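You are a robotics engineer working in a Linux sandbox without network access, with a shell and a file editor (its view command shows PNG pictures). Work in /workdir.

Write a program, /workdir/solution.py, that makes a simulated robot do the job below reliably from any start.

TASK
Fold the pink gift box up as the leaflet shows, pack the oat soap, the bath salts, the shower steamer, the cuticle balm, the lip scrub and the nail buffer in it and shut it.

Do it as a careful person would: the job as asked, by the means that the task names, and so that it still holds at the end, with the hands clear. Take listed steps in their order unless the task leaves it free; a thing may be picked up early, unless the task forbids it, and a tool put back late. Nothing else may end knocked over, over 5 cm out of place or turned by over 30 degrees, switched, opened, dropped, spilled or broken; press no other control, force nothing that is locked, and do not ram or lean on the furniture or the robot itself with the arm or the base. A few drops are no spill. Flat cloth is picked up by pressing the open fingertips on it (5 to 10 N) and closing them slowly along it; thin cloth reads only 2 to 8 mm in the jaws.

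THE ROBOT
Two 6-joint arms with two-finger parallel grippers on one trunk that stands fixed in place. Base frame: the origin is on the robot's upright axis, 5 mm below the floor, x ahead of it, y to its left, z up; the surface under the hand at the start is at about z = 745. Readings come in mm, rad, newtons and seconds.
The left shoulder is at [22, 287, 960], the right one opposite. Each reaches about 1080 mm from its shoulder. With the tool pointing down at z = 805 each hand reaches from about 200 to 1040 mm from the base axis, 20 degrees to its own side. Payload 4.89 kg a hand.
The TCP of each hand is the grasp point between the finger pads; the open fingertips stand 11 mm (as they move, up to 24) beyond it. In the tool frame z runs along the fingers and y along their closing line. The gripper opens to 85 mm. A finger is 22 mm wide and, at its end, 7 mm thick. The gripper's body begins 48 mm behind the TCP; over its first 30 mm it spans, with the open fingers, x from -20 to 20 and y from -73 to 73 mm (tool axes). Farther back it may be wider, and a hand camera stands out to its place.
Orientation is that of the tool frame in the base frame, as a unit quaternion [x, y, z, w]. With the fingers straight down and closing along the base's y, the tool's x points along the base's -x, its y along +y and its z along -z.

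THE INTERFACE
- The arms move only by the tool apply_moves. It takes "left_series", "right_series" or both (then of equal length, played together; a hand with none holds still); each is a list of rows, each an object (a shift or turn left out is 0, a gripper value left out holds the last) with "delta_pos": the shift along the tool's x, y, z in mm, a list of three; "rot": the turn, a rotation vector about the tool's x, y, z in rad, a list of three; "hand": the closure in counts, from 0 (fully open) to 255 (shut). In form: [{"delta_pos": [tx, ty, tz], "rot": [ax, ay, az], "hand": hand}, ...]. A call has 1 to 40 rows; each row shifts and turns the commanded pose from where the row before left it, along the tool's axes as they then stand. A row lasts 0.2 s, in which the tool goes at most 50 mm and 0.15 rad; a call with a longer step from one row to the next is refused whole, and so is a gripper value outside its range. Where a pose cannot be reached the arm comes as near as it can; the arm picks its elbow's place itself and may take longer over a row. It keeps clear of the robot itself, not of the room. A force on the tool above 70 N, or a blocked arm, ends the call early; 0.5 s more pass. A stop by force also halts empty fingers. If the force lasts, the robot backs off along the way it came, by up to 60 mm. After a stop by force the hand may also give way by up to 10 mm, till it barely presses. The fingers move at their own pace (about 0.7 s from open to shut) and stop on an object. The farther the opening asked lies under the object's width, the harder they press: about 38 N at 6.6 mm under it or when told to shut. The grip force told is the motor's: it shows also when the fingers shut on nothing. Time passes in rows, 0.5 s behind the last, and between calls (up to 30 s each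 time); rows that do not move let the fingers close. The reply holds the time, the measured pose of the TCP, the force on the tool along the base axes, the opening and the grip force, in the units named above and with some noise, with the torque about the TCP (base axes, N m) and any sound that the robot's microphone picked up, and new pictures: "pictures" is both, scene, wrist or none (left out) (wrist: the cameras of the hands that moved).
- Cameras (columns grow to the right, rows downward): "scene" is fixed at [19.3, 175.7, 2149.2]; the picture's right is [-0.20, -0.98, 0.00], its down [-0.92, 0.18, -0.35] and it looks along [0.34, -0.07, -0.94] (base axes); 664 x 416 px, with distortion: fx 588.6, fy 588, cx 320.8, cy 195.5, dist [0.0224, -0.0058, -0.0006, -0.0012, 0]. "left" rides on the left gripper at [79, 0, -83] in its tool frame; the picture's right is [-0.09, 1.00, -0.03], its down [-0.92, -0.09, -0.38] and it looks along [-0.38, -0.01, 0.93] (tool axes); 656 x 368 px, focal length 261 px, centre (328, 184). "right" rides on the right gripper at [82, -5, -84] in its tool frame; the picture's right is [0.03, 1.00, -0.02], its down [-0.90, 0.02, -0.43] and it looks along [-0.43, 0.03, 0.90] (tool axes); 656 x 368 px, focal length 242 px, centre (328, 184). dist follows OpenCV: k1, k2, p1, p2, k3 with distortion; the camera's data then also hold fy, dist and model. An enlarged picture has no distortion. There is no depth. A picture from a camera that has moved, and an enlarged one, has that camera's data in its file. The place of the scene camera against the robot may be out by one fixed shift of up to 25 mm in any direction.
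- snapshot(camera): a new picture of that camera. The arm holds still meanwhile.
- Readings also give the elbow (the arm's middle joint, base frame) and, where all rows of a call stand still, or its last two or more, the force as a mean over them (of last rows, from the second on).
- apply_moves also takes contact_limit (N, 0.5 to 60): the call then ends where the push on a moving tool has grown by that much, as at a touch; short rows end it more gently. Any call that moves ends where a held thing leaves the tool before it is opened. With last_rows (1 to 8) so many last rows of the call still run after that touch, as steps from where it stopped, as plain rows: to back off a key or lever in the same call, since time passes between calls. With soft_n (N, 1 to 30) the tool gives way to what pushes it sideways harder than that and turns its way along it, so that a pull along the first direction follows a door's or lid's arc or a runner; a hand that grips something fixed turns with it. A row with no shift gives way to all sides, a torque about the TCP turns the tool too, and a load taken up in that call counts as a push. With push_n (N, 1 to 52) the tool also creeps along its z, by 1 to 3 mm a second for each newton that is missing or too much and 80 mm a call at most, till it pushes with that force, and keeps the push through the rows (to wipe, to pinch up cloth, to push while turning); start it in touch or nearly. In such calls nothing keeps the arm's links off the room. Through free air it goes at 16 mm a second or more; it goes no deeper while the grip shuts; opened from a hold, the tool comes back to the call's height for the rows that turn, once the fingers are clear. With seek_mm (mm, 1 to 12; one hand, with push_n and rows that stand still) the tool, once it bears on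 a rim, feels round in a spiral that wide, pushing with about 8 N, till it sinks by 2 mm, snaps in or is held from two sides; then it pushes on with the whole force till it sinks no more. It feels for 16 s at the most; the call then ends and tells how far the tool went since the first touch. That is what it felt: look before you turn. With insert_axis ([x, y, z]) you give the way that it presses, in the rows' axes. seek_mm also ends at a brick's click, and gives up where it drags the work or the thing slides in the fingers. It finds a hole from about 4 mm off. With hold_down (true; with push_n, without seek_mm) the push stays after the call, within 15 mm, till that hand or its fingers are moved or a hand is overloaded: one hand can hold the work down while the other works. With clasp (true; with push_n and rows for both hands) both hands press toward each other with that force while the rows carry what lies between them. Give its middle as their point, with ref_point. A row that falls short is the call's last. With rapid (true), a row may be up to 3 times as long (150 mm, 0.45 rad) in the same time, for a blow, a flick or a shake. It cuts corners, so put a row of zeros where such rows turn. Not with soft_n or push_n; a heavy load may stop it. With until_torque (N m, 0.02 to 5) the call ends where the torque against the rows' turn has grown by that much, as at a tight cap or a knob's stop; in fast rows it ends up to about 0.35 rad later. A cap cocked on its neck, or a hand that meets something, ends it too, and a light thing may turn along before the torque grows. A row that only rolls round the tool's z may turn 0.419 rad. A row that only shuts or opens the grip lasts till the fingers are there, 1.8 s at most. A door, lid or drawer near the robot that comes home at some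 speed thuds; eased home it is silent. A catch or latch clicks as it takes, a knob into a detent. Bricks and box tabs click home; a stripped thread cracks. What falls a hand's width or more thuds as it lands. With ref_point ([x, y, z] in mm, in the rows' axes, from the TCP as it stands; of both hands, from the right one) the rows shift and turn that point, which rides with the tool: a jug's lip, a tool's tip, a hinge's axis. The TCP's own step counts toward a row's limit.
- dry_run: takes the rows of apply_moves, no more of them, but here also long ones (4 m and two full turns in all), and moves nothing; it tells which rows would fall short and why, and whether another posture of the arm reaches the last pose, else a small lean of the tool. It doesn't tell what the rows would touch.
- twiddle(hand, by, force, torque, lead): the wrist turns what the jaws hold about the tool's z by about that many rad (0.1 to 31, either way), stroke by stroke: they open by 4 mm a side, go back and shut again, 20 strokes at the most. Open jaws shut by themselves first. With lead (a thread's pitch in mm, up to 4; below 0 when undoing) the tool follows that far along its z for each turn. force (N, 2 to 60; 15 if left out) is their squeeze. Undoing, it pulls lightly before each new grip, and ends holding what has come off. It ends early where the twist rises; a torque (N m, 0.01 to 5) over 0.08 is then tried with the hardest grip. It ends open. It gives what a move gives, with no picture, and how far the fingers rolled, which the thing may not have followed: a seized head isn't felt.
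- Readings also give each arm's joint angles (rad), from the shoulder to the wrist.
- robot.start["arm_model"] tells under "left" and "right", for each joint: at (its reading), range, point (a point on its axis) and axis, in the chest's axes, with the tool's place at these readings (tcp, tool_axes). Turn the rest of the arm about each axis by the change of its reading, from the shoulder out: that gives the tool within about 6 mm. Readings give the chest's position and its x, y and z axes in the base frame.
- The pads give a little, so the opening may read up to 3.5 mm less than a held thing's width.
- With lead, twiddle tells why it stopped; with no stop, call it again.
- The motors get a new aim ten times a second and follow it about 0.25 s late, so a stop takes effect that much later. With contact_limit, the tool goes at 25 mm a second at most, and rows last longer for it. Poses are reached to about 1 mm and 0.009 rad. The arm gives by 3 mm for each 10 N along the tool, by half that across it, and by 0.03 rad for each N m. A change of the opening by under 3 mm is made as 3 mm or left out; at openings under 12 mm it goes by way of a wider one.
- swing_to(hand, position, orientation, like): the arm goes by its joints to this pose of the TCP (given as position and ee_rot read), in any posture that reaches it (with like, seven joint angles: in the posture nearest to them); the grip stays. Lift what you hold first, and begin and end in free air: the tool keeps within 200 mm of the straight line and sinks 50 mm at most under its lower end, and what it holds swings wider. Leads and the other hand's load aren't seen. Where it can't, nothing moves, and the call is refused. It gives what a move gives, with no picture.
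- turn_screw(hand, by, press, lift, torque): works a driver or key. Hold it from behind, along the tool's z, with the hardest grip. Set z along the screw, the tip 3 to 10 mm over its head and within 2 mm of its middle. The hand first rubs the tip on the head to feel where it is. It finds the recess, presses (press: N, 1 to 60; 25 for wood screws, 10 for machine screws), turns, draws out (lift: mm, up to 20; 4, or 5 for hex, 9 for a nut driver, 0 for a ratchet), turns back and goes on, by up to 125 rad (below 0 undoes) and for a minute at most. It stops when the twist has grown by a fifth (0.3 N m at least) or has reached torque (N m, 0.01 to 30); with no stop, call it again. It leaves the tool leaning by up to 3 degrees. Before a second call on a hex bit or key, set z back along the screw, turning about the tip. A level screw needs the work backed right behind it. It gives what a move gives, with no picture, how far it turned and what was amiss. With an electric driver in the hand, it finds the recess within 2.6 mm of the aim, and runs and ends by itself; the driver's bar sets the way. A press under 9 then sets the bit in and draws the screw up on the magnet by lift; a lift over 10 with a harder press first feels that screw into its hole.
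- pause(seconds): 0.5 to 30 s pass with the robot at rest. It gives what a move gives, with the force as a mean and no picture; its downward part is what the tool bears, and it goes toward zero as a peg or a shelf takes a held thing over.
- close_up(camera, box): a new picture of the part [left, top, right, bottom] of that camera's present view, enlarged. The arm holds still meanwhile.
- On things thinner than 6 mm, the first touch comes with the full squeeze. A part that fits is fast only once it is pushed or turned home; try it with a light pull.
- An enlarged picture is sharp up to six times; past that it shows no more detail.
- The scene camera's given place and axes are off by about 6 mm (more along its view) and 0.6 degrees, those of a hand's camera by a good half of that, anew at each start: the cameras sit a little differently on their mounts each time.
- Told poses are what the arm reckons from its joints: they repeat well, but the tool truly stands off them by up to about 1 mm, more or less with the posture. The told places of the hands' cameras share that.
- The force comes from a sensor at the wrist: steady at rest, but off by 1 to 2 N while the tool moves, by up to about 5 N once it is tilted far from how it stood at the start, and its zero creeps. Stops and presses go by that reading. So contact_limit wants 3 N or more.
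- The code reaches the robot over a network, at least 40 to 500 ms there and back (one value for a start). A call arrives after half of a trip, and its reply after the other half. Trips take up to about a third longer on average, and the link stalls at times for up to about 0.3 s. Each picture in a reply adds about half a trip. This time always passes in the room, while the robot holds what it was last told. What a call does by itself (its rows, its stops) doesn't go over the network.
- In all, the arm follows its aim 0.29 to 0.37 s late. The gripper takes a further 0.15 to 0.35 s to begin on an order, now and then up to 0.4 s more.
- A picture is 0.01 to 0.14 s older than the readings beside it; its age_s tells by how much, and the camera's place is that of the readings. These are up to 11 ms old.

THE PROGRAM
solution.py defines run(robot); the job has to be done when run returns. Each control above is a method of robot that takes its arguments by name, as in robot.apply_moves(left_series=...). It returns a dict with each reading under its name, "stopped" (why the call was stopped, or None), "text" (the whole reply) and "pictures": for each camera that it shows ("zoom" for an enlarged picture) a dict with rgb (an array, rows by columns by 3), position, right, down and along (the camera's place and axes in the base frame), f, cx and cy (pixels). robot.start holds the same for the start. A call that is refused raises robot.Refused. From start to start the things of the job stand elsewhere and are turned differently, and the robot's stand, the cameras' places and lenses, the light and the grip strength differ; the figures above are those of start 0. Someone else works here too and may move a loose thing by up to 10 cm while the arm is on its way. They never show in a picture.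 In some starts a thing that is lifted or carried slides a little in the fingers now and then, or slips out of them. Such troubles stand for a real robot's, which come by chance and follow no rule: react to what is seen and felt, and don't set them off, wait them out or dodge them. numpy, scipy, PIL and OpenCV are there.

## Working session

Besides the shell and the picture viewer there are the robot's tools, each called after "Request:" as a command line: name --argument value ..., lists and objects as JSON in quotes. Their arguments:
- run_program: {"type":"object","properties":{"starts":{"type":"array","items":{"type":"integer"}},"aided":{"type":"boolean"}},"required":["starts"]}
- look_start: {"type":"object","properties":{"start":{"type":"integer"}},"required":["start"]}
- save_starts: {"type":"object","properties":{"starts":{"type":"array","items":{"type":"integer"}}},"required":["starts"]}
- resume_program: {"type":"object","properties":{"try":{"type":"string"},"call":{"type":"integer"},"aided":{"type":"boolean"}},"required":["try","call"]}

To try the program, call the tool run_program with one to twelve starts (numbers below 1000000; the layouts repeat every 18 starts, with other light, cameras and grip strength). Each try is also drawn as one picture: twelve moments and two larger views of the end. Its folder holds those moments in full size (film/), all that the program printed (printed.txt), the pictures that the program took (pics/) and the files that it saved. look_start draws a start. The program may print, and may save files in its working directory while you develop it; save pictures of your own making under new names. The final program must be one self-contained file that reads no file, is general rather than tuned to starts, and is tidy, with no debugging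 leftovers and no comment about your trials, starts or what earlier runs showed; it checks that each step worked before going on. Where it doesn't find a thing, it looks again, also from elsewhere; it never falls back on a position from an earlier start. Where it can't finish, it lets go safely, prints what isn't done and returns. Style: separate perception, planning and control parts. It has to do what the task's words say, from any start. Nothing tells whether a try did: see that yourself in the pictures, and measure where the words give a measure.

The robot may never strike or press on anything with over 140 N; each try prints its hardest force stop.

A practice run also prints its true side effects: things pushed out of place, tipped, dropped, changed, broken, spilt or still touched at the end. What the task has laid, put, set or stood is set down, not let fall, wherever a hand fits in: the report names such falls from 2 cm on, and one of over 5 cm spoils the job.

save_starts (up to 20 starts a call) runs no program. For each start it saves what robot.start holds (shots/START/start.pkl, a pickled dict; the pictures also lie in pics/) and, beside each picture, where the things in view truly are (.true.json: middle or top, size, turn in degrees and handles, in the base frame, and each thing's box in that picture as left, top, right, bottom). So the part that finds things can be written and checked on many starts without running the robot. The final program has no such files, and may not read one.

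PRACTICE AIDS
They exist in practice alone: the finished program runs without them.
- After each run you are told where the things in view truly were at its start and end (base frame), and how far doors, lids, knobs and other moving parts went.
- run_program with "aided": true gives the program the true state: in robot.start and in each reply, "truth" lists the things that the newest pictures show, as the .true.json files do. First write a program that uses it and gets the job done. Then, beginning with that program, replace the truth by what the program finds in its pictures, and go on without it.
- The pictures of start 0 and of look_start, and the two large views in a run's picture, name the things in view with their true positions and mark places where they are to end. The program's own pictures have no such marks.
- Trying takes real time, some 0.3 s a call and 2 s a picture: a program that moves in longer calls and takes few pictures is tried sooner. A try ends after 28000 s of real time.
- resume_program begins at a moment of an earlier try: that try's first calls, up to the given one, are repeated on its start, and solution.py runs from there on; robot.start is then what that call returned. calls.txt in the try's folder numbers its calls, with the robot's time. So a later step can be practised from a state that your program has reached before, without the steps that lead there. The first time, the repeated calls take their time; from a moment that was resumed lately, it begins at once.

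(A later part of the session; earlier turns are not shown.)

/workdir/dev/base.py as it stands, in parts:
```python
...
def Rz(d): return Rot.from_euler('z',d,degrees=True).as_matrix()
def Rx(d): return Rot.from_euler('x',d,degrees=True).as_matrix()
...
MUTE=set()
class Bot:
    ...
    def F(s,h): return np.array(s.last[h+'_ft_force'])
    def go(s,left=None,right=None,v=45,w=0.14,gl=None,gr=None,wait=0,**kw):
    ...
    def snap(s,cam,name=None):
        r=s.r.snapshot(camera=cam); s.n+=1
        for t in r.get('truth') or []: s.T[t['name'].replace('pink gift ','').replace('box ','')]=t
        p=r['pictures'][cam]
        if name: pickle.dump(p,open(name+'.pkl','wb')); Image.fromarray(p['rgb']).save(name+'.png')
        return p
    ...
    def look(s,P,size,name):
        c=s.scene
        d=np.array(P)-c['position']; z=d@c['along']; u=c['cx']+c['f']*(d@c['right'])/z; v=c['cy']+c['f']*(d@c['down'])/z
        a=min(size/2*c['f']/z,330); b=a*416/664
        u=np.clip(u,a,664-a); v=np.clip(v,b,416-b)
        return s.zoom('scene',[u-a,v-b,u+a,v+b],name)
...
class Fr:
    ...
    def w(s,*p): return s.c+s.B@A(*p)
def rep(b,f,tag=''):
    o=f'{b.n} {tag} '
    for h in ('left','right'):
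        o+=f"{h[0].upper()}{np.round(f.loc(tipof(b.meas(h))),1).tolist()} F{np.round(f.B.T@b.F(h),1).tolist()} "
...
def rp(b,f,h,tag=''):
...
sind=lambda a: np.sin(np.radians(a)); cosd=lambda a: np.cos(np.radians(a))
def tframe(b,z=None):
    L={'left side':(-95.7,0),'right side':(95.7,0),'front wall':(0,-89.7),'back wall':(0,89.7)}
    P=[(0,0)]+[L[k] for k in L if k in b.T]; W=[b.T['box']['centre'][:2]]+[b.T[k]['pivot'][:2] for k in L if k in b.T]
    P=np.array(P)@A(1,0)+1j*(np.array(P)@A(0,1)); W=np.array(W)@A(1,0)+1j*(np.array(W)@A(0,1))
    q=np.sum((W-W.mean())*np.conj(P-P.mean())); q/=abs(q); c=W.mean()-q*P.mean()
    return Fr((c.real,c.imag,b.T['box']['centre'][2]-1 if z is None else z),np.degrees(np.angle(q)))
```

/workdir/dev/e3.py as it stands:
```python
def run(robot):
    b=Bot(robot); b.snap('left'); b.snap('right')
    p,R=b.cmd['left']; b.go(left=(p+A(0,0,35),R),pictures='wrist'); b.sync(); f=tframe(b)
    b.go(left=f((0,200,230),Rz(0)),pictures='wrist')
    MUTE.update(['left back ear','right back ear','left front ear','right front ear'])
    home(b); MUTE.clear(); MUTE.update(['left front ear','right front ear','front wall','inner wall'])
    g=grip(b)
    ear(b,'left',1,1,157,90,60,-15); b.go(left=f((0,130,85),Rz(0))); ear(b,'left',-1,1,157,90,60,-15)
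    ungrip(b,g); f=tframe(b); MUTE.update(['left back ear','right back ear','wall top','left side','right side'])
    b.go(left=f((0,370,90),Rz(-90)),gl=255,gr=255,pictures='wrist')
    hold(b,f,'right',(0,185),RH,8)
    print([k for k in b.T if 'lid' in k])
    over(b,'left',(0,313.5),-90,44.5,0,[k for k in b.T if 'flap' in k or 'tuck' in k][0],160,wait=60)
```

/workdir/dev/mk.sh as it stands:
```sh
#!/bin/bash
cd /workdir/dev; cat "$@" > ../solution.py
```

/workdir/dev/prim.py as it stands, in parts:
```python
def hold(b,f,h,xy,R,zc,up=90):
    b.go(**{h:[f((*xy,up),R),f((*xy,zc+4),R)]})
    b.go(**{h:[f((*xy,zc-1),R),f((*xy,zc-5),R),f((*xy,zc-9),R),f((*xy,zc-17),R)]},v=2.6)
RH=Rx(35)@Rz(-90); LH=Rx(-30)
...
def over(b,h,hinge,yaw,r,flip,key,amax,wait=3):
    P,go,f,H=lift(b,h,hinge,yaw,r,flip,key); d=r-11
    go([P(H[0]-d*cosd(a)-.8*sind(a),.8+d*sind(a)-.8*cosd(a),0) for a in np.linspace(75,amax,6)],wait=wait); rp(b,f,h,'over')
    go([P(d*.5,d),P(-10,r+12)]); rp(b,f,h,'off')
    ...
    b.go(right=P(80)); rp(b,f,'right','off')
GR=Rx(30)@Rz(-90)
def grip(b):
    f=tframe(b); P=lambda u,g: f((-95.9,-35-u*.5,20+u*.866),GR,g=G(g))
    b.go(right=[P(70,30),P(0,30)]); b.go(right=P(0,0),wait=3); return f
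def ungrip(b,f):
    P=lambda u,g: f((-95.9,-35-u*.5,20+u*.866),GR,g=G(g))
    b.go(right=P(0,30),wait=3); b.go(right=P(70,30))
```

```bash
cd /workdir
sed -i 's/^GR=Rx(30)@Rz(-90)/GR=Rx(30)@Rz(90)/' dev/prim.py
python3 - <<'E'
s=open('dev/e3.py').read()
s=s.replace("    hold(b,f,'right',(0,185),RH,8)\n","    b.go(right=f((-60,0,110),Rx(20))); b.go(right=f((0,100,110),Rx(25)@Rz(-90)),pictures='wrist'); hold(b,f,'right',(0,172),RH,8)\n")
s+='''    b.go(left=f((-100,290,90),Rz(0)),pictures='wrist')
    over(b,'left',(-92.3,272),0,44.7,0,'left lid wing',130,wait=3)
    b.go(left=f((0,300,90),Rz(0)),pictures='wrist'); b.go(left=f((120,300,90),Rz(0)),pictures='wrist')
    over(b,'left',(92.3,272),180,44.7,1,'right lid wing',130,wait=3)
    f=tframe(b); b.go(right=f((0,150,110),RH),left=f((0,400,150),Rz(0)),pictures='both'); rep(b,f)
'''
open('dev/e3.py','w').write(s)
E
dev/mk.sh base.py prim.py e3.py
```

```text
(no output)
```

Request:
resume_program --try "040_start9" --call 134 --aided true

```text
start 9: the program ran to its end; ended at 491 s after 67 calls; force stops 0; side effects: none; picture: runs/042_start9/film.png
truly, at the start (base frame, mm): pink gift box middle [640.0, 192.0, 736.0], turned 6.0 degrees; oat soap middle [556.0, -88.0, 752.0], turned 32.0 degrees; pink gift box inside top [639.0, 193.0, 737.0], turned 6.0 degrees; bath salts middle [559.0, -170.0, 754.0], turned 64.0 degrees; shower steamer middle [621.0, -116.0, 753.0], turned -39.0 degrees; cuticle balm middle [635.0, -201.0, 751.0], turned 93.0 degrees; lip scrub middle [730.0, -97.0, 753.0], turned -72.0 degrees; nail buffer middle [740.0, -189.0, 752.0], turned 29.0 degrees; gift board middle [639.0, -139.0, 738.0], turned -98.0 degrees; pink gift box left side middle [518.0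, 179.0, 736.0], turned to 0.0 degrees (shut 90.0, open 0.0); pink gift box left back ear middle [507.0, 294.0, 736.0], turned to 0.0 degrees (shut 90.0, open 0.0); pink gift box back wall middle [628.0, 307.0, 736.0], turned to -0.0 degrees (shut 90.0, open 0.0); pink gift box left front ear middle [530.0, 64.0, 736.0], turned to -0.0 degrees (shut 90.0, open 0.0); pink gift box front wall middle [651.0, 77.0, 736.0], turned to -0.0 degrees (shut 90.0, open 0.0); pink gift box left lid wing middle [503.0, 411.0, 736.0], turned to 0.0 degrees (shut 90.0, open 0.0); pink gift box wall top middle [654.0, 48.0, 736.0], turned to -0.0 degrees (shut 90.0, open 0.0)
truly, at the end (base frame, mm): pink gift box middle [647.0, 190.0, 736.0], turned 3.0 degrees; oat soap middle [556.0, -88.0, 752.0], turned 32.0 degrees; pink gift box inside top [647.0, 191.0, 737.0], turned 3.0 degrees; bath salts middle [559.0, -170.0, 754.0], turned 64.0 degrees; shower steamer middle [621.0, -116.0, 753.0], turned -39.0 degrees; cuticle balm middle [635.0, -201.0, 751.0], turned 93.0 degrees; lip scrub middle [730.0, -97.0, 753.0], turned -72.0 degrees; nail buffer middle [740.0, -189.0, 752.0], turned 29.0 degrees; pink gift box back wall middle [641.0, 306.0, 736.0], turned to -0.0 degrees (shut 90.0, open 0.0); pink gift box right back ear middle [711.0, 280.0, 762.0], turned to 91.9 degrees (shut 90.0, open 0.0); pink gift box left back ear middle [575.0, 273.0, 762.0], turned to 91.6 degrees (shut 90.0, open 0.0); pink gift box lid middle [635.0, 418.0, 736.0], turned to 0.0 degrees (shut 90.0, open 0.0); pink gift box lid flap middle [630.0, 501.0, 758.0], turned to 95.9 degrees (shut 90.0, open 0.0); pink gift box right lid wing middle [735.0, 427.0, 755.0], turned to 66.9 degrees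 (shut 90.0, open 0.0); pink gift box left lid wing middle [533.0, 416.0, 755.0], turned to 64.4 degrees (shut 90.0, open 0.0); pink gift box right side middle [743.0, 195.0, 763.0], turned to 90.3 degrees (shut 90.0, open 0.0)
truly, parts that move: pink gift box left side turns from 90 (shut) to 0 (open) degrees: 0 at the start, 0 to 90.5 on the way, 90.4 at the end; pink gift box left back ear turns from 90 (shut) to 0 (open) degrees: 0 at the start, -26.8 to 154.2 on the way, 91.6 at the end; pink gift box back wall turns from 90 (shut) to 0 (open) degrees: -0 at the start, -0.1 to -0 on the way, -0 at the end; pink gift box left front ear turns from 90 (shut) to 0 (open) degrees: -0 at the start, -0 to 89.9 on the way, 89.6 at the end; pink gift box front wall turns from 90 (shut) to 0 (open) degrees: -0 at the start, -0 to 90.4 on the way, 89.5 at the end; pink gift box left lid wing turns from 90 (shut) to 0 (open) degrees: 0 at the start, 0 to 124.7 on the way, 64.4 at the end; pink gift box wall top turns from 90 (shut) to 0 (open) degrees: -0 at the start, -0 to 91.2 on the way, 91.2 at the end; pink gift box right side turns from 90 (shut) to 0 (open) degrees: 90.3 at the start, 90.3 to 90.3 on the way, 90.3 at the end
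SND 6 heard: click, click
6 home [0.2,-83.4,54.1] F[-1.1,-1.2,8.9] wt=89 rs=90 ls=90 iw=90 fw=90
7 home [0.3,-83.5,54.0] F[-0.6,-1.2,12.8] wt=89 rs=90 ls=90 iw=90 fw=90
8 home [0.2,-82.8,53.6] F[-1.9,-0.4,17.9] wt=91 rs=90 ls=90 iw=88 fw=90
9 off [-0.2,-83.4,80.2] F[0.4,0.4,0.2] wt=91 rs=90 ls=90 iw=88 fw=90
16 ear [76.7,41.6,25.1] F[-0.1,0.6,-0.1] wt=91 rs=90 ls=90 rbe=157 lbe=-27
17 off [46.4,87.4,80.2] F[0.2,0.4,-0.3] wt=91 rs=90 ls=90 rbe=92 lbe=-27
23 ear [-75.6,40.7,25.0] F[0.1,0.6,0.0] wt=91 rs=90 ls=90 rbe=92 lbe=154
24 off [-45.7,87.3,79.8] F[0.3,0.1,-1.1] wt=91 rs=90 ls=90 rbe=92 lbe=92
['right lid wing', 'left lid wing', 'lid flap', 'lid']
38 lid flap OK  p1:14,2@0.1>-0 14,-1@2.1>3 10,0@9.6>12 9,2@19.9>26 [-0.1  0.1]
 5,4@25.1>56
42 over [0.1,293.7,12.8] F[0.1,0.4,1.9] lf=161
43 off [0.0,334.7,56.4] F[-0.1,0.2,0.2] lf=96
50 left lid wing OK  p0:11,4@0.1>0 9,-1@0.7>1 9,-1@8.3>11 11,1@18.6>24 [0.1 0.1]
 16,12@26.1>44
53 over [-82.1,272.3,27.2] F[-0.5,0.7,1.7] llw=125 lf=96
54 off [-112.8,271.9,56.2] F[-0.1,0.5,0.5] llw=65 lf=96
62 right lid wing OK  p0:11,-0@0.1>0 10,-1@2.6>3 9,-2@9.7>13 9,1@20.5>27 [-0.2  0.1]
 9,8@28.8>52
65 over [83.4,272.1,27.7] F[1.4,-1.2,2.2] rlw=128 llw=64 lf=96
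66 off [113.1,272.2,56.4] F[-0.8,0.3,0.5] rlw=67 llw=64 lf=96
67  L[0.6,399.3,150.3] F[0.2,-0.2,0.5] R[-0.2,149.4,110.2] F[1.3,1.8,1.6] rlw=67 llw=64 lf=96 box=[647.0,190.0,736.0],3.0,0
```

```bash
cd /workdir
cat > dev/e3.py <<'E'
def run(robot):
    b=Bot(robot); b.scene=b.snap('scene'); b.snap('left'); b.snap('right')
    MUTE.update(['left front ear','right front ear','front wall','inner wall'])
    f=tframe(b); b.go(right=f((-60,0,110),Rx(20)),pictures='wrist'); g=grip(b); p0,R0=b.cmd['right']
    piv=f.w(0,-90,0); Q=f.B@Rx(12)@f.B.T
    L=lambda y,z,t: f((0,y,z),Rx(-t)@Rz(90),(11,0,24))
    b.go(right=(piv+Q@(p0-piv),Q@R0),left=L(345,60,50),w=.1); rep(b,f,'tilt')
    b.go(left=[L(330,21,50),L(295,21,50)]); b.go(right=(p0,R0),left=L(290,50,50),w=.05); rp(b,f,'left','down')
    b.go(left=[L(89.7+200*cosd(a),200*sind(a),50) for a in (25,40,60,80,95)],v=25); rp(b,f,'left','up')
    ungrip(b,g); S=lambda y,z: f((0,y,z),Rx(30)@Rz(-90),(11,0,24),255)
    b.go(right=[f((0,-140,100),Rx(20)),S(-105,80),S(-100,30),S(-91,30)],pictures='wrist')
    for lam in (20,35,45,55,62,68,73,77,82,87,91,93):
        b.go(left=L(89.7-130*sind(lam)+cosd(lam),52.3+130*cosd(lam)+sind(lam),min(50,95-lam)),v=10); rp(b,f,'left',f'l{lam}')
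        if lam in (62,77): b.snap('right',f'r{lam}')
        if np.linalg.norm(b.F('left'))>25: break
    b.look(f.w(0,0,30),400,'pressed')
    b.go(left=L(-20,200,0),right=S(-130,100),wait=10); rep(b,f,'free'); b.look(f.w(0,0,30),400,'free')
E
dev/mk.sh base.py prim.py e3.py
```

```text
(no output)
```

Request:
resume_program --try "042_start9" --call 201 --aided true

```text
start 9: the program crashed; ended at 536 s after 23 calls; force stops 0; side effects: none; picture: runs/043_start9/film.png
truly, at the start (base frame, mm): pink gift box middle [640.0, 192.0, 736.0], turned 6.0 degrees; oat soap middle [556.0, -88.0, 752.0], turned 32.0 degrees; pink gift box inside top [639.0, 193.0, 737.0], turned 6.0 degrees; bath salts middle [559.0, -170.0, 754.0], turned 64.0 degrees; shower steamer middle [621.0, -116.0, 753.0], turned -39.0 degrees; cuticle balm middle [635.0, -201.0, 751.0], turned 93.0 degrees; lip scrub middle [730.0, -97.0, 753.0], turned -72.0 degrees; nail buffer middle [740.0, -189.0, 752.0], turned 29.0 degrees; gift board middle [639.0, -139.0, 738.0], turned -98.0 degrees; pink gift box left side middle [518.0, 179.0, 736.0], turned to 0.0 degrees (shut 90.0, open 0.0); pink gift box left back ear middle [507.0, 294.0, 736.0], turned to 0.0 degrees (shut 90.0, open 0.0); pink gift box back wall middle [628.0, 307.0, 736.0], turned to -0.0 degrees (shut 90.0, open 0.0); pink gift box left front ear middle [530.0, 64.0, 736.0], turned to -0.0 degrees (shut 90.0, open 0.0); pink gift box front wall middle [651.0, 77.0, 736.0], turned to -0.0 degrees (shut 90.0, open 0.0); pink gift box left lid wing middle [503.0, 411.0, 736.0], turned to 0.0 degrees (shut 90.0, open 0.0); pink gift box wall top middle [654.0, 48.0, 736.0], turned to -0.0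 degrees (shut 90.0, open 0.0)
truly, at the end (base frame, mm): pink gift box middle [647.0, 191.0, 736.0], turned 3.0 degrees; oat soap middle [556.0, -88.0, 752.0], turned 32.0 degrees; pink gift box inside top [647.0, 192.0, 737.0], turned 3.0 degrees; bath salts middle [559.0, -170.0, 754.0], turned 64.0 degrees; shower steamer middle [621.0, -116.0, 753.0], turned -39.0 degrees; cuticle balm middle [635.0, -201.0, 751.0], turned 93.0 degrees; lip scrub middle [730.0, -97.0, 753.0], turned -72.0 degrees; nail buffer middle [740.0, -189.0, 752.0], turned 29.0 degrees; pink gift box wall top middle [651.0, 103.0, 788.0], turned to 91.2 degrees (shut 90.0, open 0.0); pink gift box front wall middle [651.0, 101.0, 763.0], turned to 89.5 degrees (shut 90.0, open 0.0); pink gift box inner wall middle [651.0, 106.0, 763.0], turned to 88.0 degrees (shut 90.0, open 0.0); pink gift box left side middle [551.0, 186.0, 763.0], turned to 90.2 degrees (shut 90.0, open 0.0); pink gift box right side middle [742.0, 196.0, 763.0], turned to 90.3 degrees (shut 90.0, open 0.0); pink gift box left back ear middle [574.0, 273.0, 762.0], turned to 91.6 degrees (shut 90.0, open 0.0); pink gift box right back ear middle [710.0, 281.0, 762.0], turned to 91.9 degrees (shut 90.0, open 0.0); pink gift box back wall middle [641.0, 306.0, 736.0], turned to -0.0 degrees (shut 90.0, open 0.0)
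truly, parts that move: pink gift box left side turns from 90 (shut) to 0 (open) degrees: 0 at the start, 0 to 90.5 on the way, 90.2 at the end; pink gift box left back ear turns from 90 (shut) to 0 (open) degrees: 0 at the start, -26.8 to 154.2 on the way, 91.6 at the end; pink gift box back wall turns from 90 (shut) to 0 (open) degrees: -0 at the start, -0.5 to -0 on the way, -0 at the end; pink gift box left front ear turns from 90 (shut) to 0 (open) degrees: -0 at the start, -0 to 89.9 on the way, 89.6 at the end; pink gift box front wall turns from 90 (shut) to 0 (open) degrees: -0 at the start, -0 to 90.4 on the way, 89.5 at the end; pink gift box left lid wing turns from 90 (shut) to 0 (open) degrees: 0 at the start, 0 to 124.7 on the way, 64.4 at the end; pink gift box wall top turns from 90 (shut) to 0 (open) degrees: -0 at the start, -0 to 91.2 on the way, 91.2 at the end; pink gift box right side turns from 90 (shut) to 0 (open) degrees: 90.3 at the start, 90.3 to 90.3 on the way, 90.3 at the end
STOP 7 stopped in row 17 (left hand): the arm was blocked (forearm on something outside); the com
7 tilt L[0.8,342.9,74.7] F[-0.1,1.7,-0.9] R[-95.8,-39.9,30.7] F[0.8,1.1,1.7] rbe=92 lbe=92 lid=-2 rlw=67 lf=96 llw=64 rs=90 ls=90 wt=91 box=[647.0,188.0,752.0],3.0,10
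STOP 8 stopped in row 3 (left hand): the arm was blocked; the commanded pose is now the measured 
9 down [-0.3,297.5,42.0] F[0.4,2.3,0.2] rbe=92 lbe=92 rlw=67 lf=114 llw=64 rs=90 ls=90 wt=91
10 up [-0.6,79.9,191.6] F[-1.0,2.3,0.4] rbe=92 lbe=92 rlw=67 lf=114 llw=64 rs=90 ls=90 wt=91
14 l20 [-0.7,54.1,166.6] F[-0.3,1.9,0.3] rbe=92 lbe=92 rlw=67 lf=114 llw=64 rs=90 ls=90 wt=91
15 l35 [-0.9,23.6,151.7] F[-1.1,2.1,0.2] rbe=92 lbe=92 rlw=67 lf=114 llw=64 rs=90 ls=90 wt=91
16 l45 [-0.5,5.9,136.3] F[-0.1,1.2,0.0] rbe=92 lbe=92 rlw=67 lf=114 llw=64 rs=90 ls=90 wt=91
17 l55 [-0.9,-7.6,121.3] F[-1.4,2.0,0.2] rbe=92 lbe=92 rlw=67 lf=114 llw=64 rs=90 ls=90 wt=91
18 l62 [-0.9,-14.5,108.1] F[-0.7,0.6,0.1] rbe=92 lbe=92 rlw=67 lf=114 llw=64 rs=90 ls=90 wt=91
20 l68 [-0.8,-20.1,96.8] F[-0.7,0.7,0.2] rbe=92 lbe=92 rlw=67 lf=114 llw=64 rs=90 ls=90 wt=91
21 l73 [-0.6,-23.9,88.2] F[-0.4,0.7,-0.4] rbe=92 lbe=92 rlw=67 lf=114 llw=64 rs=90 ls=90 wt=91
CLEAR 22 10
22 l77 [-1.1,-25.9,79.6] F[-0.6,0.5,1.2] rbe=92 lbe=92 rlw=67 lf=114 llw=64 rs=90 ls=90 wt=91
CLEAR 24 0
Traceback (most recent call last):
  File "solution.py", line 269, in run
    b.go(left=L(89.7-130*sind(lam)+cosd(lam),52.3+130*cosd(lam)+sind(lam),min(50,95-lam)),v=10); rp(b,f,'left',f'l{lam}')
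    ~~~~^^^^^^^^^^^^^^^^^^^^^^^^^^^^^^^^^^^^^^^^^^^^^^^^^^^^^^^^^^^^^^^^^^^^^^^^^^^^^^^^^^^^^^^
  File "solution.py", line 46, in go
    if cl<.5: raise RuntimeError('hands meet')
              ^^^^^^^^^^^^^^^^^^^^^^^^^^^^^^^^
RuntimeError: hands meet
```

```bash
cd /workdir && ls dev && cat dev/base.py
```

```text
base.py
e1.py
e2.py
e3.py
mk.sh
mont.py
prim.py
prim_040.py
import numpy as np, cv2, pickle
from scipy.spatial.transform import Rotation as Rot
from PIL import Image
def Rz(d): return Rot.from_euler('z',d,degrees=True).as_matrix()
def Rx(d): return Rot.from_euler('x',d,degrees=True).as_matrix()
def Ry(d): return Rot.from_euler('y',d,degrees=True).as_matrix()
DOWN=np.diag([-1.,1,-1])
A=lambda *a: np.array(a,float)
BOXES=[((-11,-16,-21),(11,16,24)),((-20,-40,-45),(20,40,-21)),((-20,-66,-78),(20,66,-45)),((-40,-40,-170),(40,40,-70)),((70,-18,-117),(105,18,-83)),((30,-8,-135),(80,8,-105)),((-56,-25,-120),(-30,25,-80)),((-50,-50,-310),(50,50,-170))]
PTS=np.concatenate([np.stack(np.meshgrid(*[np.linspace(l,h,max(2,int((h-l)/15)+1)) for l,h in zip(*B)]),-1).reshape(-1,3) for B in BOXES])
def gap(a,c):
    q=((PTS@a[1].T+a[0])-c[0])@c[1]
    return min(np.linalg.norm(np.maximum(np.maximum(np.array(l)-q,q-np.array(h)),0),axis=1).min() for l,h in BOXES)
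MUTE=set()
class Bot:
    def __init__(s,robot):
        s.r=robot; s.last=robot.start; s.cmd={}; s.sync(); s.n=0
        s.T={}; s.upd()
    def upd(s):
        for t in s.last.get('truth') or []: s.T[t['name'].replace('pink gift ','').replace('box ','')]=t
    def meas(s,h): return np.array(s.last[h+'_position'],float), Rot.from_quat(s.last[h+'_ee_rot']).as_matrix()
    def sync(s):
        for h in ('left','right'): s.cmd[h]=s.meas(h)
    def F(s,h): return np.array(s.last[h+'_ft_force'])
    def go(s,left=None,right=None,v=45,w=0.14,gl=None,gr=None,wait=0,**kw):
        paths={h:(p if isinstance(p,list) else [p]) for h,p in (('left',left),('right',right)) if p is not None}
        g={'left':gl,'right':gr}
        m=max([len(p) for p in paths.values()]+[1])
        for h in g:
            if g[h] is not None and h not in paths: paths[h]=[s.cmd[h]]*m
        seq={h:[] for h in paths}; cur={h:s.cmd[h] for h in paths}
        for k in range(m):
            n=1; d={}
            for h in paths:
                p,R=paths[h][k][:2]; p0,R0=cur[h]
                rv=Rot.from_matrix(R0.T@R).as_rotvec(); d[h]=(np.array(p)-p0,rv)
                n=max(n,int(np.ceil(np.linalg.norm(d[h][0])/v)),int(np.ceil(np.linalg.norm(rv)/w)))
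            for h in paths:
                p0,R0=cur[h]; dp,rv=d[h]
                seq[h]+=[(p0+dp*i/n,R0@Rot.from_rotvec(rv*i/n).as_matrix(),paths[h][k][2] if len(paths[h][k])>2 else g[h]) for i in range(1,n+1)]
                cur[h]=seq[h][-1][:2]
        for h in seq: seq[h]+=[seq[h][-1][:2]+(None,)]*wait
        N=len(next(iter(seq.values())))
        cl=min(gap(*[seq[h][i] if h in seq else s.cmd[h] for h in ('left','right')]) for i in range(N))
        if cl<15: print('CLEAR',s.n+1,round(cl))
        if cl<.5: raise RuntimeError('hands meet')
        for i in range(0,N,40):
            k2=dict(kw); rows={}; before=dict(s.cmd)
            if i+40<N: k2.pop('pictures',None)
            for h in seq:
                p0,R0=s.cmd[h]; rows[h+'_series']=[]
                for p,R,gg in seq[h][i:i+40]:
                    row={'delta_pos':(R0.T@(p-p0)).tolist(),'rot':Rot.from_matrix(R0.T@R).as_rotvec().tolist()}
                    if p is p0: row={}
                    if gg is not None: row['hand']=gg
                    rows[h+'_series'].append(row); p0,R0=p,R
                s.cmd[h]=(p0,R0)
            s.last=s.r.apply_moves(**rows,**k2); s.n+=1
            s.upd()
            for l in s.last['text'].split('\n'):
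                if any(w in l for w in ('sound','hear','click','thud','microphone')): print('SND',s.n,l[:120])
            st=s.last['stopped']
            if st:
                s.sync()
                if 'contact_limit' not in kw: print('STOP',s.n,st[:90])
                o=[h for h in before if h not in seq]
                if o and np.linalg.norm(before[o[0]][0]-s.cmd[o[0]][0])>3:
                    keep=s.last; s.go(**{o[0]:before[o[0]]},v=3)
                    s.last['stopped']=st
                s.stops=getattr(s,'stops',0)+('held' not in st)
                if s.stops>2: raise RuntimeError('stops')
                if (o and o[0]+' hand' in st) or 'held thing' in st:
                    import re; j=i+int(re.search(r'row (\d+)',st).group(1))-1
                    return s.go(**{h:seq[h][j:] for h in seq},v=v,w=w,**kw)
                return s.last
            for h in seq:
                if np.linalg.norm(s.meas(h)[0]-s.cmd[h][0])>22: print(s.last['text'][:400]); raise RuntimeError('short')
        if 'push_n' in kw or 'soft_n' in kw:
            for h in seq: s.cmd[h]=s.meas(h)
        return s.last
    def snap(s,cam,name=None):
        r=s.r.snapshot(camera=cam); s.n+=1
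        for t in r.get('truth') or []: s.T[t['name'].replace('pink gift ','').replace('box ','')]=t
        p=r['pictures'][cam]
        if name: pickle.dump(p,open(name+'.pkl','wb')); Image.fromarray(p['rgb']).save(name+'.png')
        return p
    def zoom(s,cam,box,name):
        r=s.r.close_up(camera=cam,box=[int(b) for b in box]); s.n+=1
        for t in r.get('truth') or []: s.T[t['name'].replace('pink gift ','').replace('box ','')]=t
        p=r['pictures']['zoom']; pickle.dump(p,open(name+'.pkl','wb')); Image.fromarray(p['rgb']).save(name+'.png')
        return p
    def look(s,P,size,name):
        c=s.scene
        d=np.array(P)-c['position']; z=d@c['along']; u=c['cx']+c['f']*(d@c['right'])/z; v=c['cy']+c['f']*(d@c['down'])/z
        a=min(size/2*c['f']/z,330); b=a*416/664
        u=np.clip(u,a,664-a); v=np.clip(v,b,416-b)
        return s.zoom('scene',[u-a,v-b,u+a,v+b],name)
    def ang(s):
        return ' '.join(f"{''.join(w[0] for w in k.split()) if ' ' in k else k}={t['now']:.0f}" for k,t in s.T.items() if 'now' in t and abs(t['now'])>1.5 and k not in MUTE)+f" box={s.T['box']['centre']},{s.T['box']['yaw']},{s.T['box'].get('tilt')}"
TIP=24.
def tipof(pose): return pose[0]+pose[1][:,2]*TIP
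class Fr:
    def __init__(s,c,yaw): s.c=np.array(c,float); s.B=Rz(yaw)
    def __call__(s,p,R,off=(0,0,TIP),g=None):
        Rw=s.B@R@DOWN
        r=(s.c+s.B@A(*p)-Rw@A(*off),Rw)
        return r if g is None else r+(g,)
    def loc(s,P): return s.B.T@(P-s.c)
    def w(s,*p): return s.c+s.B@A(*p)
def rep(b,f,tag=''):
    o=f'{b.n} {tag} '
    for h in ('left','right'):
        o+=f"{h[0].upper()}{np.round(f.loc(tipof(b.meas(h))),1).tolist()} F{np.round(f.B.T@b.F(h),1).tolist()} "
    snd=[l for l in b.last['text'].split('\n') if 'sound' in l or 'hear' in l or 'click' in l]
    print((o+b.ang()).replace(', ',','))
def rp(b,f,h,tag=''):
    snd=[l for l in b.last['text'].split('\n') if 'sound' in l or 'hear' in l or 'click' in l]
    print(f"{b.n} {tag} {np.round(f.loc(tipof(b.meas(h))),1).tolist()} F{np.round(f.B.T@b.F(h),1).tolist()} {b.ang().split(' box')[0]}".replace(', ',','))
np.set_printoptions(suppress=True,precision=1,linewidth=200)
sind=lambda a: np.sin(np.radians(a)); cosd=lambda a: np.cos(np.radians(a))
def tframe(b,z=None):
    L={'left side':(-95.7,0),'right side':(95.7,0),'front wall':(0,-89.7),'back wall':(0,89.7)}
    P=[(0,0)]+[L[k] for k in L if k in b.T]; W=[b.T['box']['centre'][:2]]+[b.T[k]['pivot'][:2] for k in L if k in b.T]
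    P=np.array(P)@A(1,0)+1j*(np.array(P)@A(0,1)); W=np.array(W)@A(1,0)+1j*(np.array(W)@A(0,1))
    q=np.sum((W-W.mean())*np.conj(P-P.mean())); q/=abs(q); c=W.mean()-q*P.mean()
    return Fr((c.real,c.imag,b.T['box']['centre'][2]-1 if z is None else z),np.degrees(np.angle(q)))
```

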